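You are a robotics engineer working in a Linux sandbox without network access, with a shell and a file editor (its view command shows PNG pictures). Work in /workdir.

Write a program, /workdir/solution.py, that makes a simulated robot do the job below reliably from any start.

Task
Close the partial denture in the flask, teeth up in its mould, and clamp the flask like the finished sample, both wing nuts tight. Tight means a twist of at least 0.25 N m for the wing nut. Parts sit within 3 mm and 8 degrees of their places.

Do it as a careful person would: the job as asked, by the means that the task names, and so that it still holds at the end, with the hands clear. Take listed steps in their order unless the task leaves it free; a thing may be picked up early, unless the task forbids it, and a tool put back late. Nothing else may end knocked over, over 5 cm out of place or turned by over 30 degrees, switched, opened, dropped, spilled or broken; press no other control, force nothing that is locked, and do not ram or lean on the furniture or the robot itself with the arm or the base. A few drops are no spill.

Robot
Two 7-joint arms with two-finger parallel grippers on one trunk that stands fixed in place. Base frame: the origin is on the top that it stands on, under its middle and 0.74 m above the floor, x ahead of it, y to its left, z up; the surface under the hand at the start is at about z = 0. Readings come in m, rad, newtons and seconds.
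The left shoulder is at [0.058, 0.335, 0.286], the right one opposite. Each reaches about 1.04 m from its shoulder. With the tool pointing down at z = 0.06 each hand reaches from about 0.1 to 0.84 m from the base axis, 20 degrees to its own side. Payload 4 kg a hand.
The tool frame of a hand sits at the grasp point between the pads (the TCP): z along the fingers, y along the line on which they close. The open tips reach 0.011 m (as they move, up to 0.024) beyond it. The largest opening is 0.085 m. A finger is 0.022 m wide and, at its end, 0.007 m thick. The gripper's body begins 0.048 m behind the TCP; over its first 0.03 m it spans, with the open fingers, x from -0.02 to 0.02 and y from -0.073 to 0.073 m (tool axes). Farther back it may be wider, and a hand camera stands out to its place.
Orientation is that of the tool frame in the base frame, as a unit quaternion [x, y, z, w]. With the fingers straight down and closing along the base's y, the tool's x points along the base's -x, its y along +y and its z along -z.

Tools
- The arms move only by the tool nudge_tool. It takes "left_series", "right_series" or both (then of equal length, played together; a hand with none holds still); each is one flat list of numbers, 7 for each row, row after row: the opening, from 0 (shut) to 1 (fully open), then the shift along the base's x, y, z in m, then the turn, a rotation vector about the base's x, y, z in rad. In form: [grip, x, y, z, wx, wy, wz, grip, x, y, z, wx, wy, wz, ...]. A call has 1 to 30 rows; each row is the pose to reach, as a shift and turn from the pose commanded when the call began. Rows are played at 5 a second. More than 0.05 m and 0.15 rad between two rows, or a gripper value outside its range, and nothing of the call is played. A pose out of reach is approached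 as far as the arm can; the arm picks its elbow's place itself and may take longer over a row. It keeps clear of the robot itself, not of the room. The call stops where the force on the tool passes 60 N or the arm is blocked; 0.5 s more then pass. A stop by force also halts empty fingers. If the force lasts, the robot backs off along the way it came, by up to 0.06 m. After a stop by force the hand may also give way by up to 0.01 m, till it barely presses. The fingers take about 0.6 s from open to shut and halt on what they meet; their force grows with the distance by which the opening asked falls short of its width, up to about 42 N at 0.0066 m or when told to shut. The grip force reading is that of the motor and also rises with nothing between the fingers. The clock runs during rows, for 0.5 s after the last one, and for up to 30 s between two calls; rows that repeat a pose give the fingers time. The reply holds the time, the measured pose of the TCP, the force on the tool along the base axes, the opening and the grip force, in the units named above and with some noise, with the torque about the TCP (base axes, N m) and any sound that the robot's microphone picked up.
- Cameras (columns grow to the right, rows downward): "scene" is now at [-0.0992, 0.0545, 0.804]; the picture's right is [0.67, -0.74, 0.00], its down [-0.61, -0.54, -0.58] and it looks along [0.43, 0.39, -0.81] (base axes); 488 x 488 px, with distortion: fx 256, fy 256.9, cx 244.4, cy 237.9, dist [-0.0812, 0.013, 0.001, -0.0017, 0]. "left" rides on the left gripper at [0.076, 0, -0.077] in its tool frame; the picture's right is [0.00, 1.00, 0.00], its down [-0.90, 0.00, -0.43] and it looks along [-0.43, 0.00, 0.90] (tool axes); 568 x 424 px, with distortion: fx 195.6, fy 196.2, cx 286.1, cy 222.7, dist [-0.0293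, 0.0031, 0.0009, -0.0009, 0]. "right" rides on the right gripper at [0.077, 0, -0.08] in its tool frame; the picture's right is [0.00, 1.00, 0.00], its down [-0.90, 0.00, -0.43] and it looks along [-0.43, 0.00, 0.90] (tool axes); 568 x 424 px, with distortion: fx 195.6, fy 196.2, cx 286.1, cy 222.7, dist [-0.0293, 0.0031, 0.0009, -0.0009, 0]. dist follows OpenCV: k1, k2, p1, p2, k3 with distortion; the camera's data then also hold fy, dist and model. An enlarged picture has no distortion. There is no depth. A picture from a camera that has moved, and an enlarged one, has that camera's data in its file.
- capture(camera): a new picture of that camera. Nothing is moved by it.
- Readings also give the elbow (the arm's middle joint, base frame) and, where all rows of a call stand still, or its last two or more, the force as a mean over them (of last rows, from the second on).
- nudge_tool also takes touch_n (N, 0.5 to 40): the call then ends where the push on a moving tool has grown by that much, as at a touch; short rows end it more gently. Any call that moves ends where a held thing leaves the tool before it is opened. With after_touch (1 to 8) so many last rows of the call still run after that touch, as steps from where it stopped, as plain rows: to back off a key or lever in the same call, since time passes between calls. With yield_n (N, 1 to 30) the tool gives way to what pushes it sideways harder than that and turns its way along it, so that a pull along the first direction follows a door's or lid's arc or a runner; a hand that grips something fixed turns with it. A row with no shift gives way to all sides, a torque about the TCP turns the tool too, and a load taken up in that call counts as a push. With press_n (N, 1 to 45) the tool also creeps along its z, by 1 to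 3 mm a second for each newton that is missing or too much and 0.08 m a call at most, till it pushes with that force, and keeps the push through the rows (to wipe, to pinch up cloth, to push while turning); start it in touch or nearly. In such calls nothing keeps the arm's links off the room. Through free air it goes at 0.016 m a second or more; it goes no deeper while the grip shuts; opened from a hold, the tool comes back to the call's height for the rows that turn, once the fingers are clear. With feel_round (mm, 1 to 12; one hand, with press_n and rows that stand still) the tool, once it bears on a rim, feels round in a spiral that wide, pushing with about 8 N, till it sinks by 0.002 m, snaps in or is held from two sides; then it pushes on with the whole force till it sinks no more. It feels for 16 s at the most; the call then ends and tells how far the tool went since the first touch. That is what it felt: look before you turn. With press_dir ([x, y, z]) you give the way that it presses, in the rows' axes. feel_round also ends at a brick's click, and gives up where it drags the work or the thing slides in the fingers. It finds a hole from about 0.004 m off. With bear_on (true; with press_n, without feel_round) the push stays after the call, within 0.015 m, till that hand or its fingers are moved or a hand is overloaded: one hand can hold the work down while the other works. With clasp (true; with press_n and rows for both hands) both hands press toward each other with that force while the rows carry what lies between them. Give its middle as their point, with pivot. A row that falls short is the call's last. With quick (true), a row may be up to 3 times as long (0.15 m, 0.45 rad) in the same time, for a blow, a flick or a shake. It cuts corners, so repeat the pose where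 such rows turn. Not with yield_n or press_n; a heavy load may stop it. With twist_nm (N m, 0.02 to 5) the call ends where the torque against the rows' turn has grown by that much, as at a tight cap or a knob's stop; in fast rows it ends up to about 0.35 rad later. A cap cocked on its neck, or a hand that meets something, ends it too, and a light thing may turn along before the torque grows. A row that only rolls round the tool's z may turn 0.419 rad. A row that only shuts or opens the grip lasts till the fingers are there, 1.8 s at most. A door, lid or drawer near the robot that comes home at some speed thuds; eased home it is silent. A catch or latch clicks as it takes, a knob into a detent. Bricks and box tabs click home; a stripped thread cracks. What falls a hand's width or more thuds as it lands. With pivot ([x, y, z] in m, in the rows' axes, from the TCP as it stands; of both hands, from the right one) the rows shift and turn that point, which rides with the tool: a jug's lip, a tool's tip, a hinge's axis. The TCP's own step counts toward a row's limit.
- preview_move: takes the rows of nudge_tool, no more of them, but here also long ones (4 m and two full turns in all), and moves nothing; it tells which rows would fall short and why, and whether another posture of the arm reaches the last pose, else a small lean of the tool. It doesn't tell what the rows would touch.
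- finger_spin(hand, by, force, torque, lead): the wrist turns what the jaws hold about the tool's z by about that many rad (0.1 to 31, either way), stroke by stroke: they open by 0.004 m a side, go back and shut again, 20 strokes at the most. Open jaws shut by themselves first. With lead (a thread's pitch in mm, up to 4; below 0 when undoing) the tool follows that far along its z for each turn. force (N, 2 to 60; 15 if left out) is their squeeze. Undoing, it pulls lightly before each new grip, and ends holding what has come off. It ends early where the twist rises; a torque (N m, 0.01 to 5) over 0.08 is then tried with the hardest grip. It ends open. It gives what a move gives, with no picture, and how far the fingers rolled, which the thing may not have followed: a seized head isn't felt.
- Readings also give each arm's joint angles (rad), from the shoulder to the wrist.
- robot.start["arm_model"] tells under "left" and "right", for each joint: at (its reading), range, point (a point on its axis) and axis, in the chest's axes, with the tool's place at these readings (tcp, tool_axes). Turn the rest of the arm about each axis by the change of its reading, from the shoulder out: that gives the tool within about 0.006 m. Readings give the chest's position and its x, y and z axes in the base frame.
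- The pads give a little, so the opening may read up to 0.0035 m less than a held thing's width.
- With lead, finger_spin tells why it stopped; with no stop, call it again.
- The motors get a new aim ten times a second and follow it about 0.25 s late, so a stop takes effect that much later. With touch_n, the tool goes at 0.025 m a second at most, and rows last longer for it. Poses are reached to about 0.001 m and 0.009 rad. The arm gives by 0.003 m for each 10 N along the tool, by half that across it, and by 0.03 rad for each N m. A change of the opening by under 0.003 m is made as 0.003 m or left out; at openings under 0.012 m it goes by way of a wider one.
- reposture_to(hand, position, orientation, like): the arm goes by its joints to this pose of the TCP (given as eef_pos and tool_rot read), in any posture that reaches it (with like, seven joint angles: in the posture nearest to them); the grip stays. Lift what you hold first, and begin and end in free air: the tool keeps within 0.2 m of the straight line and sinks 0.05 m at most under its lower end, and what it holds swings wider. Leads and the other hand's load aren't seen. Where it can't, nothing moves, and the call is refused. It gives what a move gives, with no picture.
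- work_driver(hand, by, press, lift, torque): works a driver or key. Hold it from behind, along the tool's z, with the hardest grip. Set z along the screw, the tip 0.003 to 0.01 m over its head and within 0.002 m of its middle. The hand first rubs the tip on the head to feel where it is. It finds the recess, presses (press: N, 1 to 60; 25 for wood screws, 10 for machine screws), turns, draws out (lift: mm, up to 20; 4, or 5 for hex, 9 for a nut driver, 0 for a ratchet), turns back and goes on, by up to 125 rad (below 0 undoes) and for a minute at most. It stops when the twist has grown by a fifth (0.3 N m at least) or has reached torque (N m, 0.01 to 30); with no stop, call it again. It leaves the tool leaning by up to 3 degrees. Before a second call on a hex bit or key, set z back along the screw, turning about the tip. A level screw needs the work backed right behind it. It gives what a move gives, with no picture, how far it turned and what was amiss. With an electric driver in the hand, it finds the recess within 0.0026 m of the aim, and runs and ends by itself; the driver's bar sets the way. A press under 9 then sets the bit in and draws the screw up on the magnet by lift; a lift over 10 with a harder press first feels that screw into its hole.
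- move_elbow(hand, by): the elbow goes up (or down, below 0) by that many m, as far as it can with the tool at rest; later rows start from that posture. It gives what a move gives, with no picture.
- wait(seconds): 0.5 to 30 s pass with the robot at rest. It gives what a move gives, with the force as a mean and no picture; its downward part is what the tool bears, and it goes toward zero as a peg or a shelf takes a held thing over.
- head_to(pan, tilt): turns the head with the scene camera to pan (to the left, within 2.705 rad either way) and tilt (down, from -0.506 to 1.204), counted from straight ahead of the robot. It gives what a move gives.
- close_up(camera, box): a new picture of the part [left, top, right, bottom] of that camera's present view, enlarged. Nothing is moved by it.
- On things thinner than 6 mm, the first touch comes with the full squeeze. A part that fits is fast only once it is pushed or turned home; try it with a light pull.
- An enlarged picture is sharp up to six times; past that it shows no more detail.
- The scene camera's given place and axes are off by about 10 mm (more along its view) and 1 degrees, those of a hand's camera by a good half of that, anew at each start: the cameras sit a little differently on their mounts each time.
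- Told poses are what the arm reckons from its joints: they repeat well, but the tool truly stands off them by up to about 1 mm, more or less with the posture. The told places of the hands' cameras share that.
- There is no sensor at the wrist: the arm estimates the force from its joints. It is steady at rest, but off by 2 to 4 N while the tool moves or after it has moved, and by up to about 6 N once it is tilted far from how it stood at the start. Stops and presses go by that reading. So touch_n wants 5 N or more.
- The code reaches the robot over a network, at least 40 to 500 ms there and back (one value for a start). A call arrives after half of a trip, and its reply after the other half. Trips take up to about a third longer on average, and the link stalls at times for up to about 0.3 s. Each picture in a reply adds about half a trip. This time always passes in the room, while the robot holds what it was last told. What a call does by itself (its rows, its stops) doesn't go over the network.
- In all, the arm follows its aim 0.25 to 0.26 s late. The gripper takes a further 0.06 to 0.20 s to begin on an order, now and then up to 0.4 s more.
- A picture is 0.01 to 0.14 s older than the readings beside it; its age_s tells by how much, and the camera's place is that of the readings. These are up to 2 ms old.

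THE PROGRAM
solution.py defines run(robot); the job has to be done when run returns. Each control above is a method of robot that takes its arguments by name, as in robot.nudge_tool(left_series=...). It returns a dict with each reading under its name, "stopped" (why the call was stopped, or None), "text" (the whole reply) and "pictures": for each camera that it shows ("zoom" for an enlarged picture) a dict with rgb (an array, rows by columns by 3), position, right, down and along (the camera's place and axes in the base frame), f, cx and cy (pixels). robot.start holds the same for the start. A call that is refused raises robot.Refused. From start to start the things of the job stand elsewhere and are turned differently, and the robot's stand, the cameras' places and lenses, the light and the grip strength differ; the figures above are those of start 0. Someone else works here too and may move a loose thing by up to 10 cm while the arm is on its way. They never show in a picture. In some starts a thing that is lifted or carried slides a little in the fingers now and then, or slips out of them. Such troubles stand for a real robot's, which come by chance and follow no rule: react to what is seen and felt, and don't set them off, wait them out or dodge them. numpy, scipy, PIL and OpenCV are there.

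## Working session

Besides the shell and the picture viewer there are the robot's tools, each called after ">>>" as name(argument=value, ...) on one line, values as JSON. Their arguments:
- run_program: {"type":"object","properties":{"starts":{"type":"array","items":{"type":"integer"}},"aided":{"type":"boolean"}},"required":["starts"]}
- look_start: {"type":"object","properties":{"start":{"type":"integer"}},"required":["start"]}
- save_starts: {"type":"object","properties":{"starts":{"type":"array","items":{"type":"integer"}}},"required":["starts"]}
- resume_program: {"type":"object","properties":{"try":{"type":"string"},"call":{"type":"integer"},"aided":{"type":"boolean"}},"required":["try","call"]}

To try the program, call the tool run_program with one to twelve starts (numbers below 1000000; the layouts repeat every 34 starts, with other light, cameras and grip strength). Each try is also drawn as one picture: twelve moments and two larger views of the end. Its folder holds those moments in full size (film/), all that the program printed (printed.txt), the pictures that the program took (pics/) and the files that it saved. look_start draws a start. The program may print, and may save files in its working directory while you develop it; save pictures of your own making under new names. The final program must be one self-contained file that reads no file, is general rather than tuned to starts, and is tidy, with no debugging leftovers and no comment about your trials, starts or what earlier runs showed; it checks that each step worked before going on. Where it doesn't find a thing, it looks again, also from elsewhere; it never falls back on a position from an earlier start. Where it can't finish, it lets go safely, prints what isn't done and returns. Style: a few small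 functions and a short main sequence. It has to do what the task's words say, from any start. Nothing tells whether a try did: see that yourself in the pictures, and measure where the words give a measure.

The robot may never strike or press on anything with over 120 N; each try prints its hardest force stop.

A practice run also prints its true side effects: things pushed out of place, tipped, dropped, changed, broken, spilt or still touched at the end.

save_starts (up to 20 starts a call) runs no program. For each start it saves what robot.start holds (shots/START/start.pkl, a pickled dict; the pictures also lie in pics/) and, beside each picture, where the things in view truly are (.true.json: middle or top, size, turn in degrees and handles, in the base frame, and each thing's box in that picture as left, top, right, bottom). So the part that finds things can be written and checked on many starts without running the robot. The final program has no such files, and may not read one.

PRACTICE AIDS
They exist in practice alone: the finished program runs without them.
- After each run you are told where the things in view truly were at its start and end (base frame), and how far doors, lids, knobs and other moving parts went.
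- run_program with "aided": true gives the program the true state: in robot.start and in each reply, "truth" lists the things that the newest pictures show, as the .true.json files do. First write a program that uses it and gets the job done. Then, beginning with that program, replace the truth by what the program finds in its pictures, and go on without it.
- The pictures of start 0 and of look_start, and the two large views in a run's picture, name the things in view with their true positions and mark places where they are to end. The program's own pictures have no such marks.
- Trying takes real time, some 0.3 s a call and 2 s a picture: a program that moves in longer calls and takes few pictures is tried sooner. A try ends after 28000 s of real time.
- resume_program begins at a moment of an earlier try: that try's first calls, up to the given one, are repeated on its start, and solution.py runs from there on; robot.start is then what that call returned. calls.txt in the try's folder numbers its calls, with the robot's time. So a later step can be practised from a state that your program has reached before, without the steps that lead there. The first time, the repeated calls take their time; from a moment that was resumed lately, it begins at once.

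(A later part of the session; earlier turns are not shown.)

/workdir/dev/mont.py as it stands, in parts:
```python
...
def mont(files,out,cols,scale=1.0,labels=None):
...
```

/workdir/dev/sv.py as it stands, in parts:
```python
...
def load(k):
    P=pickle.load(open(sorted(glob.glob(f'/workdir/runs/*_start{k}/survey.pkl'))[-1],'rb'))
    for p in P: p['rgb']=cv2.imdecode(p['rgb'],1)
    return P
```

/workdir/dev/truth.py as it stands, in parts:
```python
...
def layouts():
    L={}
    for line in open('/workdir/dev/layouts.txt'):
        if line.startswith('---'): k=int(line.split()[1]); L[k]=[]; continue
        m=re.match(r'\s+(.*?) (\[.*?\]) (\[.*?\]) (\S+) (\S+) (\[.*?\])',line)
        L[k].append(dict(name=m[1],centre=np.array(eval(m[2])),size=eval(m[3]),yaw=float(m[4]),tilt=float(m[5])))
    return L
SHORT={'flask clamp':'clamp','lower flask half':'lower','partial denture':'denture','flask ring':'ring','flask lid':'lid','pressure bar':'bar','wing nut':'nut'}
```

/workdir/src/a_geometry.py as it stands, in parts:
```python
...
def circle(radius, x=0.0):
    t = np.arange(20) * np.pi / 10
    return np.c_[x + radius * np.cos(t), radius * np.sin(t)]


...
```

```bash
cd /workdir && cat dev/mech.py
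```

```text
# development helpers for the mechanics trials
import pickle,sys
exec(open('/workdir/src/a_geometry.py').read()); exec(open('/workdir/src/b_vision.py').read())
np.set_printoptions(precision=4,suppress=True,linewidth=200)
SH={n:Shape(f(),s) for n,f,s in (('clamp',clamp_faces,1.3),('lower',lower_faces,.9),('denture',denture_faces,.5),('ring',ring_faces,.9),('lid',lid_faces,.7),('bar',bar_faces,.8),('nut',nut_faces,.5))}
SIDE=frame((0,0,.0085),(np.pi/2,0,0))@frame((0,0,-.0105))
TABLE=(.01,.01,.001,.004,.004,.2)
def ps(T): 
    e=Rot.from_matrix(T[:3,:3]).as_euler('ZYX',degrees=True); return f"[{T[0,3]*1e3:.2f} {T[1,3]*1e3:.2f} {T[2,3]*1e3:.2f} | {e[0]:.2f} {e[1]:.2f} {e[2]:.2f}]"
class Arm:
    def __init__(s,robot,h,cal=None):
        s.r=robot; s.h=h; s.last=robot.start; s.mount_error=np.zeros(6) if cal is None else np.array(cal); s.grip=min(1,s.width/.085); s.n=0; s.truth={}
        if s.last[h+'_gripper_force']>10: s.grip=0
        s.note(robot.start)
    def note(s,r):
        for t in r.get('truth',[]): s.truth.setdefault(t['name'],{})[round(t['centre'][0],1),round(t['centre'][1],1)]=t
    def call(s,name,**k):
        r=getattr(s.r,name)(**k)
        if 't' in r: s.last=r
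        s.reply=r
        return r
    @property
    def pose(s): return frame(s.last[s.h+'_eef_pos'],Rot.from_quat(s.last[s.h+'_tool_rot']).as_rotvec())
    @property
    def width(s): return s.last[s.h+'_width']
    def say(s,tag=''):
        l=s.last;h=s.h
        print(tag,f"t={l['t']} {ps(s.pose)} F={l[h+'_wrist_force']} T={l[h+'_ft_torque']} w={l[h+'_width']} g={l[h+'_gripper_force']} q7={l[h+'_joint angles'][6]}",[x for x in l['text'].split('\n') if not x.startswith(('t:','left_','right_','chest','head','left joints','right joints'))])
    def move(s,*Ts,step=.04,rstep=.12,hold=0,**k):
        cur=s.pose; seq=[]; a=cur
        for T in Ts:
            d=change(a,T); n=int(max(1,np.ceil(norm(d[:3])/step),np.ceil(norm(d[3:])/rstep)))
            seq+=[changed(a,d*i/n) for i in range(1,n+1)]; a=T
        seq+=[a]*hold
        while seq:
            part,seq=seq[:24],seq[24:]
            r=s.call('nudge_tool',**{s.h+'_series':[float(x) for T in part for x in (s.grip,*change(cur,T))]},**k); cur=part[-1]
            if r['stopped']: break
        return r
    def settle(s,T,n=3):
        for i in range(n):
            s.move(T,hold=1); d=change(s.pose,T)
            if norm(d[:3])<.0003 and norm(d[3:])<.004: break
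        return i+1,d*1e3
    def jaw(s,w,n=1):
        s.grip=float(np.clip(w/.085,0,1)); return s.call('nudge_tool',**{s.h+'_series':[s.grip,0,0,0,0,0,0]*n})
    def look(s,pts,name='x',margin=12):
        M=s.pose@frame((.076,0,-.077))@frame(s.mount_error[:3]); v=apply(inv(M),pts)
        x=v[:,1]; y=v@[-.903,0,-.43]; z=v@[-.43,0,.903]; q=np.c_[286+195.6*x/z,222+196*y/z]
        c=(q.min(0)+q.max(0))/2; hw=max(36,*((q.max(0)-q.min(0))/2*[.75,1]+margin))
        box=[max(0,c[0]-hw*4/3),max(0,c[1]-hw),min(568,c[0]+hw*4/3),min(424,c[1]+hw)]
        r=s.call('close_up',camera=s.h,box=[float(b) for b in box]); pic=dict(r['pictures']['zoom']); s.tr=r.get('truth')
        pic.update(tcp=s.last[s.h+'_eef_pos'],quat=s.last[s.h+'_tool_rot'],width=s.width,cal=s.mount_error); s.n+=1; pickle.dump(pic,open(f'v{s.n:03d}_{name}.pkl','wb'))
        v=View(s,pic); v.name=f'o{s.n:03d}_{name}.png'; return v
    def true(s,*names):
        for t in s.tr or []:
            if any(n in t['name'] for n in names): print('   truth',t['name'],t['centre'],t['yaw'],t['tilt'],t['foot_top_z'],{a:b for a,b in t.items() if a not in('name','centre','size','yaw','tilt','foot_top_z','box')})
def overlay(v,fits,z=1.5):
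    im=cv2.resize(np.clip(v.image,0,255).astype(np.uint8)[:,:,::-1].copy(),None,fx=z,fy=z,interpolation=cv2.INTER_CUBIC)
    for f,col in zip(fits,((0,255,0),(0,0,255),(255,255,0),(255,0,255))):
        if not f.matches: continue
        for q in v.pixels(apply(f.pose,f.matches[1])): cv2.circle(im,tuple(np.round(((q+.5)*z-.5)*8).astype(int)),5,col,-1,cv2.LINE_AA,3)
    cv2.imwrite(v.name,im)
def mesh(n,T): return apply(T,SH[n].triangles)
def locate(a,n,T,span=.008,leeway=TABLE,cover=(),yaws=(-.1,-.05,0,.05,.1),reaches=None):
    v=a.look(apply(T,SH[n].points),n); c=T[:3,3]
    S=search(v,SH[n],[changed(T,np.r_[0,0,0,0,0,y]) for y in yaws],span,cover,keep=2)
    f=max((fit(v,SH[n],s.pose,leeway,cover,**({'reaches':reaches} if reaches else {})) for s in S),key=lambda f:f.score); overlay(v,[f]); print('locate',n,ps(f.pose),round(f.score,2)); return f
def calibrate(a,n,T):
    fits=[]; p=T[:3,3]
    for k,(z,yaw) in enumerate(((.17,0),(.12,-1.4),(.09,-2.8),(.09,-4.0))):
        a.move(down((p[0],p[1],z),yaw),hold=1)
        f=locate(a,n,T,span=.025 if k<2 else .01,leeway=(.03,.03,.02,.015,.015,.2),reaches=(3,3,2,2,1.5,1,.7,.5,.35,.25,.2)); fits.append(f)
        T,rms=solve_mount(a,fits); print('cal',a.mount_error,ps(T),rms)
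    return T
def held(a,n,G,v,cover=()):
    # G: the part in the tool frame
    return fit(v,SH[n],v.tool@G,(.003,.0005,.002,.01,.04,.02),cover,axes=v.tool[:3,:3])
def pick(a,n,T,G,w,lift=.03):
    g=T@inv(G); a.move(raised(g,.06),hold=1); a.jaw(min(.085,w+.016)); a.move(raised(g,.01)); print(a.settle(g)); a.jaw(0,2); a.say('closed'); a.move(raised(a.pose,lift),step=.015,hold=3); a.say('lifted')
def grasp(w,tip,flip=0): return inv(down((0,0,tip+fingertip(w)),flip*np.pi))
def place(a,n,G,tn,T,rel,hover,others=(),carry=.14,touch=6,lean=None):
    goal=lambda:T@rel@inv(G)
    p=a.pose; g=goal(); a.move(raised(p,carry-p[2,3]),raised(g,carry-g[2,3]),raised(g,hover[0]),hold=1)
    for i,hz in enumerate(hover):
        if i: print(a.settle(raised(goal(),hz)))
        v=a.look(np.vstack([apply(a.pose@G,SH[n].points),apply(T,SH[tn].points[SH[tn].points[:,2]<(.03 if n=='lower' else 1)])]),n+'_on_'+tn)
        cov=[mesh(m,T@r) for m,r in others]
        f=held(a,n,G,v,cov+[mesh(tn,T)]); G=inv(v.tool)@f.pose
        t=fit(v,SH[tn],T,(.002,.002,.001,.004,.004,.01),cov+[mesh(n,f.pose)]); T=t.pose; overlay(v,[f,t])
        print('  held',ps(G),round(f.score,2),'target',ps(T),round(t.score,2),'rel',ps(inv(T@rel)@f.pose))
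    print(a.settle(raised(goal(),hover[-1]))); a.say('hover')
    a.move(raised(a.pose,-hover[-1]-.004),step=.003,touch_n=touch); a.say('down'); print('  short of the goal',change(goal(),a.pose)*1e3)
    return G,T
def rows(a,*Ts):
    return [float(x) for T in Ts for x in (a.grip,*change(a.pose,T))]
def preview(a,*Ts):
    t=a.r.preview_move(**{a.h+'_series':rows(a,*Ts)})['text']; print('preview',t[:400]); return 'every row is in reach' in t
def leaning(p,yaw,lean,w,low):
    # tool pose whose lowest fingertip corner lies `low` above the table, right under p
    T=down((0,0,0),yaw,lean); c=apply(T,(-.011*np.sign(lean)*.5,0,fingertip(w))); lo=apply(T,(-.011*np.sign(lean),0,fingertip(w)))
    return shifted(T,(p[0]-c[0],p[1]-c[1],low-lo[2]))
def roll(a,by,dz=0,**k):
    n=int(np.ceil(abs(by)/.41))
    return a.call('nudge_tool',**{a.h+'_series':[float(x) for i in range(1,n+1) for x in (a.grip,0,0,dz*i/n,0,0,by*i/n)]},**k)
class Nuts:
    def __init__(s,a,off=(-.0011,.0007)): s.a=a; s.off=np.array(off); s.p={}; s.see()
    def see(s):
        a=s.a; a.tr=a.call('close_up',camera=a.h,box=[0,0,568,424]).get('truth')
        c=[t for t in a.tr if 'clamp' in t['name']][0]; s.cy=c['yaw']; C=flat(*c['centre'][:2],np.radians(c['yaw']))
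        for t in a.tr:
            if 'nut' in t['name'] and t['centre'][2]>.05: s.p[0 if apply(inv(C),t['centre'])[0]>0 else 1]=t
        return [s.cy]+[(round((s.p[k]['yaw']-s.cy)%360),s.p[k]['foot_top_z'][0]) for k in sorted(s.p)]
    def brief(s,tag):
        a=s.a; l=a.last; txt=[x[:40] for x in l['text'].split('\n') if 'sound' in x or 'heard' in x or 'stopped' in x or 'crack' in x or 'reach' in x]
        print(tag,l['t'],round(np.degrees(heading(a.pose))),round(a.pose[2,3]*1e3,1),l['left_wrist_force'],l['left_ft_torque'][2],l['left_width'],txt,s.see())
    def take(s,k,tip=.005,mid=250):
        a=s.a; a.jaw(.054); t=s.p[k]; p=np.array(t['centre'][:2])+s.off; y=t['yaw']; y+=180*round((mid-y)/180)
        g=down((*p,.077+tip+fingertip(.017)),np.radians(y))
        if norm(a.pose[:2,3]-p)>.01: a.move(raised(a.pose,.03),down((*p,a.pose[2,3]+.03),heading(a.pose)))
        cur=np.degrees(heading(a.pose)); cur+=360*round((mid-30-cur)/360)
        if abs(y-cur)>5: roll(a,np.radians(y-cur))
        a.move(g,hold=1); a.jaw(0,2)
```

```bash
cd /workdir && cat dev/collect.py dev/sv.py dev/pad2.py dev/truth.py; cat dev/layouts.txt | head -120
```

```text
exec(open('/workdir/dev/mech.py').read())
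def polar(a,sh,r,az,z,tw):
    p=a.pose; d=p[:2,3]-sh; az0=np.arctan2(d[1],d[0]); s0=np.array([norm(d),az0,p[2,3],wrap(heading(p)-az0-np.pi)]); s1=np.array([r,az,z,tw])
    n=int(max(abs(s1[1]-s0[1])/.1,abs(s1[1]+s1[3]-s0[1]-s0[3])/.13,abs(s1[0]-s0[0])/.03,abs(s1[2]-s0[2])/.03))+1
    Ts=[]
    for i in range(1,n+1):
        r_,az_,z_,tw_=s0+(s1-s0)*i/n; Ts.append(down((sh[0]+r_*np.cos(az_),sh[1]+r_*np.sin(az_),z_),az_+np.pi+tw_))
    cur=a.pose
    while Ts:
        part,Ts=Ts[:20],Ts[20:]
        seq=[];b=cur
        for T in part:
            d=change(b,T); m=int(max(1,np.ceil(norm(d[:3])/.048),np.ceil(norm(d[3:])/.145))); seq+=[changed(b,d*i/m) for i in range(1,m+1)]; b=T
        for j in range(0,len(seq),29):
            s=seq[j:j+29]; s=s+[s[-1]]
            a.call('nudge_tool',**{a.h+'_series':[float(x) for T in s for x in (a.grip,*change(cur,T))]}); cur=s[-1]
def shot(a,box,out,tag):
    pic=dict(a.call('close_up',camera=a.h,box=box)['pictures']['zoom']); pic.update(tcp=a.last[a.h+'_eef_pos'],quat=a.last[a.h+'_tool_rot'],width=a.width,hand=a.h,tag=tag,box=box)
    pic['rgb']=cv2.imencode('.png',pic['rgb'])[1]; out.append(pic)
def run(robot):
    out=[]; arms=[Arm(robot,h) for h in ('left','right')]; S=[np.array([.06,.33]),np.array([.06,-.33])]
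    pan,tilt=robot.start['head pan, tilt']; sc=robot.start['pictures']['scene']; gaze=(sc['position']-sc['along']*sc['position'][2]/sc['along'][2])[:2]; print('gaze',gaze)
    order=(0,1) if robot.start['left_eef_pos'][1]>.2 else (1,0)
    for i in order:
        a=arms[i]; s=1-2*i; polar(a,S[i],.35,s*np.radians(54),.33,s*np.pi/2); a.say('parked')
    for i in order:
        a=arms[i]; s=1-2*i; a.last=arms[1-i].last if arms[1-i].last['t']>a.last['t'] else a.last
        first=True
        for az in np.radians((138,96,54,12,-30,-72)):
            p=S[i]+.35*np.array([np.cos(az),s*np.sin(az)])
            if norm(p-gaze)>.62: continue
            polar(a,S[i],.35,s*az,.33,s*np.pi/2); a.say('station')
            for box in ([0,0,284,212],[284,0,568,212],[0,150,284,362],[284,150,568,362]): shot(a,box,out,('station',round(np.degrees(az))))
            if first and abs(az)<1:
                first=False
                for w in (.05,.02,.085):
                    a.jaw(w,2)
                    if w==.085: shot(a,[160,225,280,315],out,('finger',w)); shot(a,[290,225,410,315],out,('finger',w))
                    else: shot(a,[196,205,376,340],out,('finger',w))
        polar(a,S[i],.35,s*np.radians(54),.33,s*np.pi/2)
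    pickle.dump(out,open('survey.pkl','wb'))
import pickle,glob,sys
exec(open('/workdir/src/a_geometry.py').read()); exec(open('/workdir/src/b_vision.py').read())
np.set_printoptions(precision=4,suppress=True,linewidth=200)
class FakeArm:
    def __init__(s,h): s.hand=h; s.mount_error=np.zeros(6)
    def at(s,p):
        s.pose=frame(p['tcp'],Rot.from_quat(p['quat']).as_rotvec()); s.width=p['width']; return s
def load(k):
    P=pickle.load(open(sorted(glob.glob(f'/workdir/runs/*_start{k}/survey.pkl'))[-1],'rb'))
    for p in P: p['rgb']=cv2.imdecode(p['rgb'],1)
    return P
exec(open('/workdir/dev/pad.py').read().split("if __name__")[0])
from scipy.optimize import least_squares
def pad_edges(width,P):
    # points and tangents of the edges that the camera sees, tool frame
    a,t,r,L1,y0,y1,y2,k,tilt=P
    y,z=500*width,1000*fingertip(width)+t+k*(width-.05)*20
    th=np.linspace(0,np.pi/2,8); u=np.linspace(.08,.92,14)[:,None]
    L=lambda p,q:(np.array(p)+u*(np.array(q)-np.array(p)),np.tile(unit(np.array(q,float)-p),(len(u),1)))
    E=[L((a,yy,z-r),(a,yy,z-L1)) for yy in (y0,y1,y2)]+[L((-a,y0,z-r),(-a,y0,z-L1)),L((a-r,y0,z),(r-a,y0,z))]
    E+=[L((a,y0,z-L1),(-a,y0,z-L1)),L((a,y1,z-L1),(-a,y1,z-L1))]
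    E+=[(np.c_[-a+r-r*np.sin(th),y0+0*th,z-r+r*np.cos(th)],np.c_[-np.cos(th),0*th,-np.sin(th)])]
    # silhouette of the rounded tip as seen from the camera
    s=np.arctan2(z+77+15,76-a); s=np.pi/2-np.arctan2(76-a,z+92)
    g=np.arctan2(z+92,76.-a)
    E+=[L((a-r+r*np.sin(g),y0,z-r+r*np.cos(g)),(a-r+r*np.sin(g),y2,z-r+r*np.cos(g)))]
    p=np.vstack([e[0] for e in E]); d=np.vstack([e[1] for e in E]); p[:,1]+=y+tilt*(z-p[:,2])/37.5
    return np.vstack([p,p*(1,-1,1)])/1e3,np.vstack([d,d*(1,-1,1)])
def cams(ks):
    C=[]
    for k in ks:
        A=load(k)
        for h in ('left','right'):
            a=FakeArm(h); V=[FV(a.at(p),p) for p in A if p['tag'][0]=='finger' and p['hand']==h]
            if V: C.append((k,a,V))
    return C
def coarse(a,V,P):
    best=(-1,None)
    for dz in np.arange(-.027,.028,.003):
        a.mount_error=np.array([0,0,dz,0,0,0.]); v=V[0]; p,d=pad_edges(v.width,P); p=apply(v.tool,p); d=d@v.tool[:3,:3].T
        E=edge_field(v,5); _,n=edge_normals(v,p,d); db=np.c_[n[:,0]**2-n[:,1]**2,2*n[:,0]*n[:,1]]
        l=np.arange(-.021,.0211,.001); sh=np.array([(x,y,0) for x in l for y in l])
        sc=(sample(E,v.pixels(p-(sh@v.tool[:3,:3].T)[:,None]))*db).sum(2).mean(1)
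        if sc.max()>best[0]: best=(sc.max(),np.r_[sh[sc.argmax()][:2],dz,0,0,0])
    a.mount_error=best[1]; return best[0]
def match(V,P,reach):
    M=[]
    for v in V:
        p,d=pad_edges(v.width,P); p=apply(v.tool,p); ok=v.shows(v.pixels(p),4)
        M.append((v,ok,*match_edges(v,p[ok],(d@v.tool[:3,:3].T)[ok],reach/1e3)))
    return M
def res(M,P): return np.concatenate([misfit(v,apply(v.tool,pad_edges(v.width,P)[0][ok]),n,t)[0]*np.sqrt(w)*1e3 for v,ok,n,t,w in M])
if __name__=='__main__':
    C=cams([int(x) for x in sys.argv[1:]]); P=np.array([11,0,5,37.5,0,1.7,6.7,0,0.]); free=[0,2,3,4,5,6,7,8]
    for k,a,V in C: print(k,a.hand,round(coarse(a,V,P),2),a.mount_error)
    for reach in (1,.7,.5,.4,.3,.2,.2,.15):
        Ms=[match(V,P,reach) for k,a,V in C]
        def f(x):
            Q=P.copy(); Q[free]=x[:len(free)]; out=[]
            for i,((k,a,V),M) in enumerate(zip(C,Ms)): a.mount_error=x[len(free)+6*i:][:6]/1e3; out+=[res(M,Q),a.mount_error[3:]/.012*.3]
            return np.concatenate(out+[(Q-P)*.3])
        s=least_squares(f,np.r_[P[free],np.concatenate([a.mount_error*1e3 for k,a,V in C])],loss='soft_l1',f_scale=.1,max_nfev=6); r=f(s.x); P[free]=s.x[:len(free)]
        print(reach,P,np.sqrt((r**2).mean()))
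    for (k,a,V),M in zip(C,Ms): print(k,a.hand,a.mount_error,np.sqrt((res(M,P)**2).mean()).round(3),np.mean([m[4].mean() for m in M]).round(2))
    k,a,V=C[0]; cv2.imwrite('/workdir/dev/m1.png',np.hstack([overlay(v,apply(v.tool,pad_edges(v.width,P)[0]),1.2) for v in V[0:3:2]]))
import re,ast,numpy as np
def layouts():
    L={}
    for line in open('/workdir/dev/layouts.txt'):
        if line.startswith('---'): k=int(line.split()[1]); L[k]=[]; continue
        m=re.match(r'\s+(.*?) (\[.*?\]) (\[.*?\]) (\S+) (\S+) (\[.*?\])',line)
        L[k].append(dict(name=m[1],centre=np.array(eval(m[2])),size=eval(m[3]),yaw=float(m[4]),tilt=float(m[5])))
    return L
SHORT={'flask clamp':'clamp','lower flask half':'lower','partial denture':'denture','flask ring':'ring','flask lid':'lid','pressure bar':'bar','wing nut':'nut'}
--- 0 [0.4658, 0.5909, 0.2773] [0.3745, 0.0357, 0.3065] [0.731, 0.948]
    flask clamp [0.429, 0.599, 0.047] [0.148, 0.08, 0.094] 1.0 0 [0.0, 0.094] 
    lower flask half [0.467, 0.446, 0.016] [0.078, 0.056, 0.032] 173.0 0 [0.0, 0.032] 
    partial denture [0.223, 0.511, 0.008] [0.036, 0.015, 0.015] -144.0 0 [0.0, 0.015] 
    flask ring [0.246, 0.714, 0.012] [0.078, 0.056, 0.024] -63.0 0 [0.0, 0.024] 
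    flask lid [0.338, 0.425, 0.008] [0.078, 0.056, 0.015] 58.0 0 [0.0, 0.015] 
    pressure bar [0.211, 0.355, 0.005] [0.142, 0.022, 0.01] 92.0 0 [0.0, 0.01] 
    wing nut [0.254, 0.597, 0.009] [0.04, 0.017, 0.021] 69.0 90 [0.0, 0.017] 
    wing nut [0.353, 0.73, 0.009] [0.04, 0.017, 0.021] 139.0 90 [0.0, 0.017] 
    folded yellow t-shirt [0.352, -0.105, 0.031] [0.189, 0.229, 0.021] 91.0 0 [0.018, 0.043] 
    folded yellow t-shirt [0.349, -0.109, 0.01] [0.189, 0.229, 0.021] 89.0 0 [-0.002, 0.022] 
    finished sample [0.104, 0.52, 0.049] [0.156, 0.08, 0.098] 105.0 0 [0.0, 0.098] 
--- 1 [0.4837, 0.5471, 0.2803] [0.3763, 0.005, 0.3539] [0.625, 1.059]
    flask clamp [0.52, 0.403, 0.047] [0.148, 0.08, 0.094] -89.0 0 [0.0, 0.094] 
    lower flask half [0.456, 0.187, 0.016] [0.078, 0.056, 0.032] -72.0 0 [0.0, 0.032] 
    partial denture [0.413, 0.732, 0.008] [0.036, 0.015, 0.015] 143.0 0 [0.0, 0.015] 
    flask ring [0.329, 0.524, 0.012] [0.078, 0.056, 0.024] -170.0 0 [0.0, 0.024] 
    flask lid [0.185, 0.286, 0.008] [0.078, 0.056, 0.015] -74.0 0 [0.0, 0.015] 
    pressure bar [0.295, 0.35, 0.005] [0.142, 0.022, 0.01] 117.0 0 [0.0, 0.01] 
    wing nut [0.397, 0.364, 0.009] [0.04, 0.017, 0.021] 63.0 90 [0.0, 0.017] 
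    wing nut [0.449, 0.65, 0.009] [0.04, 0.017, 0.021] 21.0 90 [0.0, 0.017] 
    folded yellow t-shirt [0.402, -0.155, 0.031] [0.189, 0.229, 0.021] 91.0 0 [0.018, 0.043] 
    folded yellow t-shirt [0.399, -0.159, 0.01] [0.189, 0.229, 0.021] 89.0 0 [-0.002, 0.022] 
    finished sample [0.154, 0.47, 0.049] [0.156, 0.08, 0.098] 105.0 0 [0.0, 0.098] 
--- 2 [0.4716, 0.5085, 0.2908] [0.4522, 0.0839, 0.25] [0.415, 1.037]
    flask clamp [0.449, 0.626, 0.047] [0.148, 0.08, 0.094] 101.0 0 [0.0, 0.094] 
    lower flask half [0.482, 0.28, 0.016] [0.078, 0.056, 0.032] -41.0 0 [0.0, 0.032] 
    partial denture [0.247, 0.594, 0.008] [0.036, 0.015, 0.015] 112.0 0 [0.0, 0.015] 
    flask ring [0.383, 0.404, 0.012] [0.078, 0.056, 0.024] -125.0 0 [0.0, 0.024] 
    flask lid [0.356, 0.295, 0.008] [0.078, 0.056, 0.015] -29.0 0 [0.0, 0.015] 
    pressure bar [0.241, 0.318, 0.005] [0.142, 0.022, 0.01] 76.0 0 [0.0, 0.01] 
    wing nut [0.385, 0.505, 0.009] [0.04, 0.017, 0.021] -19.0 90 [0.0, 0.017] 
    wing nut [0.47, 0.487, 0.009] [0.04, 0.017, 0.021] -131.0 90 [0.0, 0.017] 
    folded yellow t-shirt [0.352, -0.105, 0.031] [0.189, 0.229, 0.021] 91.0 0 [0.018, 0.043] 
    folded yellow t-shirt [0.349, -0.109, 0.01] [0.189, 0.229, 0.021] 89.0 0 [-0.002, 0.022] 
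    finished sample [0.104, 0.52, 0.049] [0.156, 0.08, 0.098] 105.0 0 [0.0, 0.098] 
--- 3 [0.4027, 0.4802, 0.3701] [0.376, 0.0158, 0.3669] [0.859, 0.791]
    flask clamp [0.318, 0.403, 0.047] [0.148, 0.08, 0.094] -15.0 0 [0.0, 0.094] 
    lower flask half [0.368, 0.531, 0.016] [0.078, 0.056, 0.032] -92.0 0 [0.0, 0.032] 
    partial denture [0.342, 0.648, 0.008] [0.036, 0.015, 0.015] 2.0 0 [0.0, 0.015] 
    flask ring [0.261, 0.704, 0.012] [0.078, 0.056, 0.024] -132.0 0 [0.0, 0.024] 
    flask lid [0.459, 0.386, 0.008] [0.078, 0.056, 0.015] -77.0 0 [0.0, 0.015] 
    pressure bar [0.187, 0.381, 0.005] [0.142, 0.022, 0.01] 90.0 0 [0.0, 0.01] 
    wing nut [0.438, 0.714, 0.009] [0.04, 0.017, 0.021] -59.0 90 [0.0, 0.017] 
    wing nut [0.163, 0.668, 0.009] [0.04, 0.017, 0.021] 120.0 90 [0.0, 0.017] 
    folded yellow t-shirt [0.302, -0.055, 0.031] [0.189, 0.229, 0.021] 91.0 0 [0.018, 0.043] 
    folded yellow t-shirt [0.299, -0.059, 0.01] [0.189, 0.229, 0.021] 89.0 0 [-0.002, 0.022] 
--- 4 [0.4015, 0.5522, 0.2982] [0.3754, 0.0287, 0.2491] [0.709, 0.782]
    flask clamp [0.364, 0.5, 0.047] [0.148, 0.08, 0.094] 90.0 0 [0.0, 0.094] 
    lower flask half [0.407, 0.652, 0.016] [0.078, 0.056, 0.032] -6.0 0 [0.0, 0.032] 
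    partial denture [0.442, 0.47, 0.008] [0.036, 0.015, 0.015] 159.0 0 [0.0, 0.015] 
    flask ring [0.275, 0.664, 0.012] [0.078, 0.056, 0.024] 45.0 0 [0.0, 0.024] 
    flask lid [0.467, 0.384, 0.008] [0.078, 0.056, 0.015] 25.0 0 [0.0, 0.015] 
    pressure bar [0.276, 0.366, 0.005] [0.142, 0.022, 0.01] 85.0 0 [0.0, 0.01] 
    wing nut [0.258, 0.538, 0.009] [0.04, 0.017, 0.021] -18.0 90 [0.0, 0.017] 
    wing nut [0.34, 0.358, 0.009] [0.04, 0.017, 0.021] -148.0 90 [0.0, 0.017] 
    folded yellow t-shirt [0.352, -0.105, 0.031] [0.189, 0.229, 0.021] 91.0 0 [0.018, 0.043] 
    folded yellow t-shirt [0.349, -0.109, 0.01] [0.189, 0.229, 0.021] 89.0 0 [-0.002, 0.022] 
    finished sample [0.104, 0.52, 0.049] [0.156, 0.08, 0.098] 105.0 0 [0.0, 0.098] 
--- 5 [0.1678, 0.6625, 0.3254] [0.3742, 0.0378, 0.3558] [0.942, 1.077]
    flask clamp [0.426, 0.554, 0.047] [0.148, 0.08, 0.094] 92.0 0 [0.0, 0.094] 
    lower flask half [0.319, 0.548, 0.016] [0.078, 0.056, 0.032] -104.0 0 [0.0, 0.032] 
    partial denture [0.253, 0.639, 0.008] [0.036, 0.015, 0.015] 155.0 0 [0.0, 0.015] 
    flask ring [0.179, 0.664, 0.012] [0.078, 0.056, 0.024] 83.0 0 [0.0, 0.024] 
    flask lid [0.45, 0.405, 0.008] [0.078, 0.056, 0.015] 74.0 0 [0.0, 0.015] 
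    pressure bar [0.278, 0.313, 0.005] [0.142, 0.022, 0.01] 67.0 0 [0.0, 0.01] 
    wing nut [0.528, 0.441, 0.009] [0.04, 0.017, 0.021] -174.0 90 [0.0, 0.017] 
    wing nut [0.403, 0.824, 0.009] [0.04, 0.017, 0.021] 46.0 90 [0.0, 0.017] 
    finished sample [0.104, 0.52, 0.049] [0.156, 0.08, 0.098] 105.0 0 [0.0, 0.098] 
    sample sign [-0.011, 0.52, 0.081] [0.16, 0.05, 0.162] 90.0 0 [0.0, 0.162] 
    folded yellow t-shirt [0.352, -0.105, 0.031] [0.189, 0.229, 0.021] 91.0 0 [0.018, 0.043] 
    gauze box [-0.046, 0.74, 0.03] [0.11, 0.06, 0.06] 81.0 0 [0.0, 0.06] 
    folded yellow t-shirt [0.349, -0.109, 0.01] [0.189, 0.229, 0.021] 89.0 0 [-0.002, 0.022] 
--- 6 [0.3973, 0.4875, 0.2916] [0.3758, 0.0197, 0.3613] [0.956, 1.054]
    flask clamp [0.423, 0.483, 0.047] [0.148, 0.08, 0.094] 83.0 0 [0.0, 0.094] 
    lower flask half [0.446, 0.309, 0.016] [0.078, 0.056, 0.032] 18.0 0 [0.0, 0.032] 
    partial denture [0.497, 0.697, 0.008] [0.036, 0.015, 0.015] -89.0 0 [0.0, 0.015] 
    flask ring [0.286, 0.585, 0.012] [0.078, 0.056, 0.024] 111.0 0 [0.0, 0.024] 
    flask lid [0.201, 0.312, 0.008] [0.078, 0.056, 0.015] 111.0 0 [0.0, 0.015] 
    pressure bar [0.281, 0.316, 0.005] [0.142, 0.022, 0.01] 91.0 0 [0.0, 0.01] 
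    wing nut [0.524, 0.585, 0.009] [0.04, 0.017, 0.021] 116.0 90 [0.0, 0.017] 
    wing nut [0.525, 0.455, 0.009] [0.04, 0.017, 0.021] -3.0 90 [0.0, 0.017] 
    finished sample [0.154, 0.47, 0.049] [0.156, 0.08, 0.098] 105.0 0 [0.0, 0.098] 
    folded yellow t-shirt [0.402, -0.155, 0.031] [0.189, 0.229, 0.021] 91.0 0 [0.018, 0.043] 
    folded yellow t-shirt [0.399, -0.159, 0.01] [0.189, 0.229, 0.021] 89.0 0 [-0.002, 0.022] 
    sample sign [0.039, 0.47, 0.081] [0.16, 0.05, 0.162] 90.0 0 [0.0, 0.162] 
--- 7 [0.4243, 0.4603, 0.3601] [0.3759, 0.0148, 0.3554] [0.538, 0.866]
    flask clamp [0.37, 0.39, 0.047] [0.148, 0.08, 0.094] 86.0 0 [0.0, 0.094] 
    lower flask half [0.504, 0.294, 0.016] [0.078, 0.056, 0.032] 6.0 0 [0.0, 0.032] 
    partial denture [0.524, 0.674, 0.008] [0.036, 0.015, 0.015] -92.0 0 [0.0, 0.015] 
    flask ring [0.294, 0.788, 0.012] [0.078, 0.056, 0.024] -1.0 0 [0.0, 0.024] 
    flask lid [0.444, 0.549, 0.008] [0.078, 0.056, 0.015] 52.0 0 [0.0, 0.015] 
    pressure bar [0.229, 0.485, 0.005] [0.142, 0.022, 0.01] 121.0 0 [0.0, 0.01] 
    wing nut [0.378, 0.669, 0.009] [0.04, 0.017, 0.021] -109.0 90 [0.0, 0.017] 
    wing nut [0.469, 0.453, 0.009] [0.04, 0.017, 0.021] -17.0 90 [0.0, 0.017] 
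    folded yellow t-shirt [0.352, -0.105, 0.031] [0.189, 0.229, 0.021] 91.0 0 [0.018, 0.043] 
    folded yellow t-shirt [0.349, -0.109, 0.01] [0.189, 0.229, 0.021] 89.0 0 [-0.002, 0.022] 
--- 8 [0.5382, -0.0701, 0.2859] [0.3679, -0.4793, 0.3294] [-0.731, 1.201]
    flask clamp [0.226, -0.392, 0.047] [0.148, 0.08, 0.094] -17.0 0 [0.0, 0.094] 
    lower flask half [0.036, -0.192, 0.016] [0.078, 0.056, 0.032] -96.0 0 [0.0, 0.032] 
    partial denture [0.241, -0.573, 0.008] [0.036, 0.015, 0.015] 138.0 0 [0.0, 0.015] 
    flask ring [0.325, -0.275, 0.012] [0.078, 0.056, 0.024] 66.0 0 [0.0, 0.024] 
    flask lid [0.199, -0.237, 0.008] [0.078, 0.056, 0.015] 42.0 0 [0.0, 0.015] 
    pressure bar [0.247, -0.133, 0.005] [0.142, 0.022, 0.01] -43.0 0 [0.0, 0.01] 
    wing nut [0.348, -0.608, 0.009] [0.04, 0.017, 0.021] 49.0 90 [0.0, 0.017] 
    wing nut [0.417, -0.387, 0.009] [0.04, 0.017, 0.021] -13.0 90 [0.0, 0.017] 
    sample sign [0.517, -0.077, 0.081] [0.16, 0.05, 0.162] -45.0 0 [0.0, 0.162] 
    finished sample [0.436, -0.158, 0.049] [0.156, 0.08, 0.098] -30.0 0 [0.0, 0.098] 
    gauze box [0.697, -0.208, 0.03] [0.11, 0.06, 0.06] -54.0 0 [0.0, 0.06] 
    pumice tub [0.315, 0.16, 0.05] [0.1, 0.1, 0.1] -25.0 0 [0.0, 0.1] 
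--- 9 [0.5355, -0.0915, 0.2849] [0.3552, -0.544, 0.3559] [-0.417, 1.075]
    flask clamp [0.423, -0.396, 0.047] [0.148, 0.08, 0.094] 1.0 0 [0.0, 0.094] 
    lower flask half [0.223, -0.029, 0.016] [0.078, 0.056, 0.032] 103.0 0 [0.0, 0.032] 
    partial denture [0.4, -0.629, 0.008] [0.036, 0.015, 0.015] -155.0 0 [0.0, 0.015] 
    flask ring [0.253, -0.435, 0.012] [0.078, 0.056, 0.024] 36.0 0 [0.0, 0.024] 
    flask lid [0.34, -0.261, 0.008] [0.078, 0.056, 0.015] 130.0 0 [0.0, 0.015] 
    pressure bar [0.141, -0.141, 0.005] [0.142, 0.022, 0.01] -65.0 0 [0.0, 0.01] 
    wing nut [0.309, -0.514, 0.009] [0.04, 0.017, 0.021] -78.0 90 [0.0, 0.017] 
    wing nut [0.178, -0.31, 0.009] [0.04, 0.017, 0.021] 111.0 90 [0.0, 0.017] 
    sample sign [0.517, -0.077, 0.081] [0.16, 0.05, 0.162] -45.0 0 [0.0, 0.162] 
```

```bash
cd /workdir && cat dev/pad.py dev/mont.py; cat > dev/map.py <<'E'
import cv2,numpy as np,sys
exec(open('/workdir/dev/truth.py').read())
L=layouts(); ims=[]
for k in map(int,sys.argv[1:]):
    im=np.full((420,420,3),255,np.uint8); S=260
    P=lambda x,y:(int(210-(y)*S*0.9),int(290-x*S*0.9))
    for c in ((.06,.33),(.06,-.33),(0,0)):
        cv2.circle(im,P(*c),int(.046*S*.9),(0,0,0),-1)
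        if c[1]: cv2.circle(im,P(*c),int(.245*S*.9),(200,200,200),1); cv2.circle(im,P(*c),int(.7*S*.9),(200,200,200),1)
    for t in L[k]:
        a=np.radians(t['yaw']); R=np.array([[np.cos(a),-np.sin(a)],[np.sin(a),np.cos(a)]])
        q=(np.array([[1,1],[1,-1],[-1,-1],[-1,1]])*np.array(t['size'][:2])/2)@R.T+t['centre'][:2]
        n=SHORT.get(t['name']); col={'clamp':(0,0,255),'bar':(255,0,0),'nut':(0,160,0),'denture':(255,0,255),None:(150,150,150)}.get(n,(0,160,255))
        cv2.polylines(im,[np.array([P(*p) for p in q])],True,col,1)
    cv2.putText(im,str(k),(5,20),0,.7,(0,0,0),2); ims.append(im[60:400])
while len(ims)%4: ims.append(ims[0]*0)
cv2.imwrite('/workdir/dev/m1.png',np.vstack([np.hstack(ims[i:i+4]) for i in range(0,len(ims),4)]))
E
python dev/map.py 0 3 5 8 9 13 17 18 20 23 27 30
```

```text
exec(open('/workdir/dev/sv.py').read())
def pad_faces(width,P):
    a,t,r,L1,L2,y0,y1,y2,k=P
    y,z=500*width,1000*fingertip(width)+t+k*(width-.05)*100
    def outline(L):
        th=np.linspace(0,np.pi/2,6)
        return np.vstack([[(-a,z-L),(a,z-L)],np.c_[a-r+r*np.cos(th),z-r+r*np.sin(th)],np.c_[-a+r-r*np.sin(th),z-r+r*np.cos(th)]])
    f=loft((outline(L1),-y-y1),(outline(L1),-y-y0),foot=True,top=True)+loft((outline(L2),-y-y2),(outline(L2),-y-y1-.001),foot=True,top=True)
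    return [q[:,[0,2,1]]*(s,-s,1) for s in (1,-1) for q in f]
class FV(View):
    def fingers(s): return np.zeros((0,3,3))
def overlay(v,pts,z=1.4):
    im=cv2.resize((255*(np.clip(v.image,0,255)/255)**.6).astype(np.uint8)[:,:,::-1].copy(),None,fx=z,fy=z,interpolation=cv2.INTER_CUBIC)
    for q in v.pixels(pts): cv2.circle(im,tuple(np.round(((q+.5)*z-.5)*8).astype(int)),6,(0,255,0),-1,cv2.LINE_AA,3)
    return im
if __name__=='__main__':
    a=FakeArm('left'); a.mount_error=np.array([0.0041,0.0065,-0.0169,0.0098,-0.0073,-0.0016]); ims=[]
    for p in [p for p in load(0) if p['tag'][0]=='finger'][:3:2]:
        v=FV(a.at(p),p); S=Shape(pad_faces(v.width,(11,0,5,37.5,31,0,1.7,6.5,0)),1.2); i=visible_edges(v,S,v.tool); ims.append(overlay(v,apply(v.tool,S.points[i])))
    cv2.imwrite('/workdir/dev/m1.png',np.hstack(ims))
import sys,cv2,numpy as np
def mont(files,out,cols,scale=1.0,labels=None):
    ims=[cv2.imread(f) if isinstance(f,str) else f for f in files]
    ims=[cv2.resize(i,None,fx=scale,fy=scale,interpolation=cv2.INTER_AREA if scale<1 else cv2.INTER_CUBIC) for i in ims]
    h=max(i.shape[0] for i in ims); w=max(i.shape[1] for i in ims)
    rows=(len(ims)+cols-1)//cols
    M=np.zeros((rows*h,cols*w,3),np.uint8)
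    for k,i in enumerate(ims):
        r,c=divmod(k,cols); M[r*h:r*h+i.shape[0],c*w:c*w+i.shape[1]]=i
        if labels: cv2.putText(M,str(labels[k]),(c*w+4,r*h+16),0,0.5,(0,255,255),1)
    cv2.imwrite(out,M)
if __name__=='__main__':
    out=sys.argv[1]; cols=int(sys.argv[2]); sc=float(sys.argv[3]); mont(sys.argv[4:],out,cols,sc,[f.split('/')[-1] for f in sys.argv[4:]])
```

View /workdir/dev/m1.png

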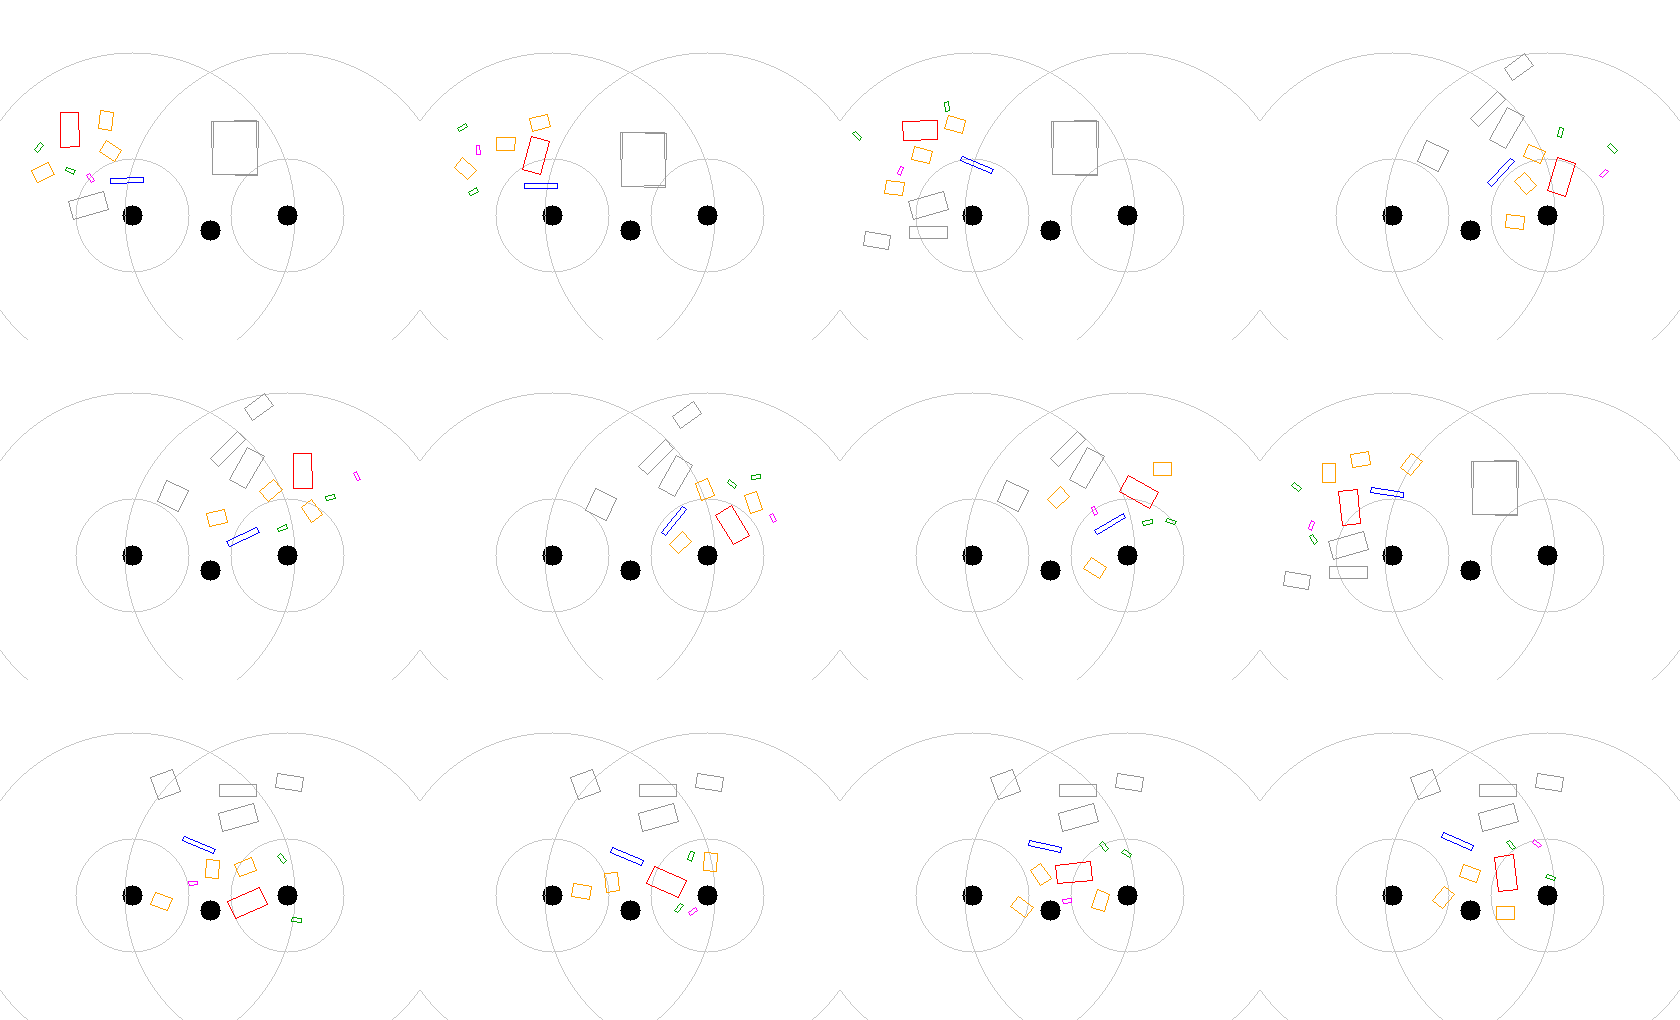

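```bash
cd /workdir && cat > dev/t1.py <<'E'
exec(open('/workdir/dev/sv.py').read())
import sys; sys.path.insert(0,'dev'); from mont import mont
P=[p for p in load(20) if p['tag'][0]=='station']; print([(p['hand'],p['tag'][1]) for p in P[::4]])
ims=[]
for i in range(0,len(P),4):
    t=[p['rgb'][:,:,::-1] for p in P[i:i+4]]
    ims.append(np.vstack([np.hstack(t[:2])[:300],np.hstack(t[2:])]))
mont(ims[:6],'dev/m1.png',3,.55)
s=pickle.load(open('shots/0/start.pkl','rb')); print(s.keys()); 
for j in s['arm_model']['left']['joints'] if 'joints' in s['arm_model']['left'] else s['arm_model']['left']: print(j)
print({k:v for k,v in s['arm_model']['left'].items() if k!='joints'})
E
python dev/t1.py
```

```text
[('right', 138), ('right', 96), ('right', 54), ('right', 12), ('right', -30), ('right', -72), ('left', 12), ('left', -30), ('left', -72)]
dict_keys(['stopped', 'text', 't', 'left_eef_pos', 'left_tool_rot', 'left_wrist_force', 'left_ft_torque', 'left_width', 'left_gripper_force', 'left_joint angles', 'left_elbow', 'right_eef_pos', 'right_tool_rot', 'right_wrist_force', 'right_ft_torque', 'right_width', 'right_gripper_force', 'right_joint angles', 'right_elbow', 'chest position', 'chest axes', 'head pan, tilt', 'pictures', 'arm_model'])
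at
range
point
axis
slides
tcp
tool_axes
{'at': [-0.30456, 0.45099, 0.42289, 1.40098, -0.18361, 1.32977, -2.4089], 'range': [[-3.05433, 3.05433], [-2.19911, 2.19911], [-3.05433, 3.05433], [0.03491, 2.53073], [-3.05433, 3.05433], [-2.04204, 2.04204], [-3.05433, 3.05433]], 'point': [[0.06, 0.33, -0.1283], [0.0584, 0.3351, 0.0], [0.144, 0.3687, 0.1894], [0.2354, 0.3914, 0.3776], [0.3896, 0.5221, 0.3265], [0.4661, 0.5909, 0.3011], [0.4659, 0.5909, 0.1336]], 'axis': [[0.0, 0.0, -1.0], [-0.2999, 0.954, 0.0], [0.4158, 0.1307, 0.9], [-0.6258, 0.7592, 0.1789], [0.7206, 0.6506, -0.2396], [-0.6698, 0.7425, 0.0016], [-0.0018, 0.0005, -1.0]], 'slides': [False, False, False, False, False, False, False], 'tcp': [0.4656, 0.5909, -0.0084], 'tool_axes': [[-1.0, -0.0013, 0.0018], [-0.0013, 1.0, 0.0005], [-0.0018, 0.0005, -1.0]]}
```

View /workdir/dev/m1.png

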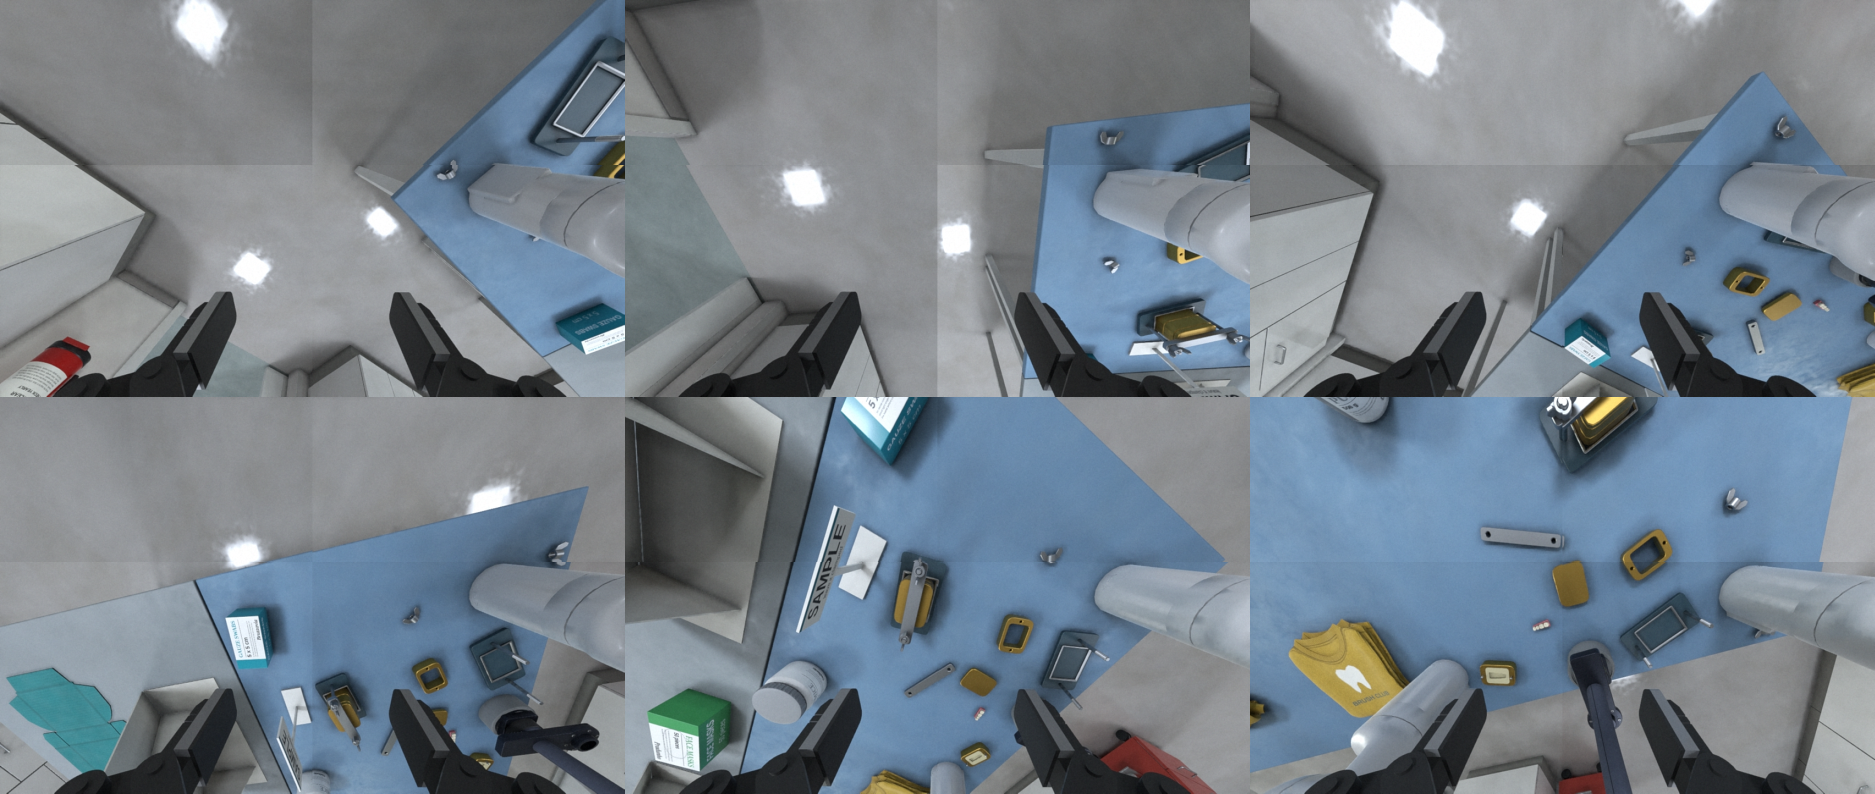

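```bash
cd /workdir && cat > dev/t2.py <<'E'
exec(open('/workdir/dev/sv.py').read())
import sys; sys.path.insert(0,'dev'); from mont import mont
ims=[]
for k,idx in ((20,(17,19,22,23)),(0,(8,10,13,15)),(13,(12,13,14,15))):
    P=[p for p in load(k) if p['tag'][0]=='station']
    for i in idx[1:4:2]:
        im=cv2.GaussianBlur(P[i]['rgb'].astype(np.float32),(0,0),.8); L=np.log(im+4)
        u=L[...,2]-L[...,0]; v=L[...,1]-(L[...,0]+L[...,2])/2
        m=u>.3; u0=np.median(u[m]); v0=np.median(v[m]); l0=np.median(L[...,2][m]); print(k,i,u0,v0,np.exp(l0))
        g=lambda x:cv2.applyColorMap(np.clip(x*127+128,0,255).astype(np.uint8),cv2.COLORMAP_JET)
        ims+=[P[i]['rgb'][:,:,::-1],g((u-u0)/.4),g((v-v0)/.12),g((L[...,2]-l0)/1.)]
mont(ims,'dev/m1.png',4,.7)
E
python dev/t2.py
```

```text
20 19 0.46790242 0.022992611 159.03014
20 23 0.4628868 0.02094841 137.54488
0 10 0.3721485 -0.0001578331 136.246
0 15 0.3924179 0.00043821335 113.507904
13 13 0.51683044 0.01464653 157.46852
13 15 0.5088577 0.013753414 150.68744
```

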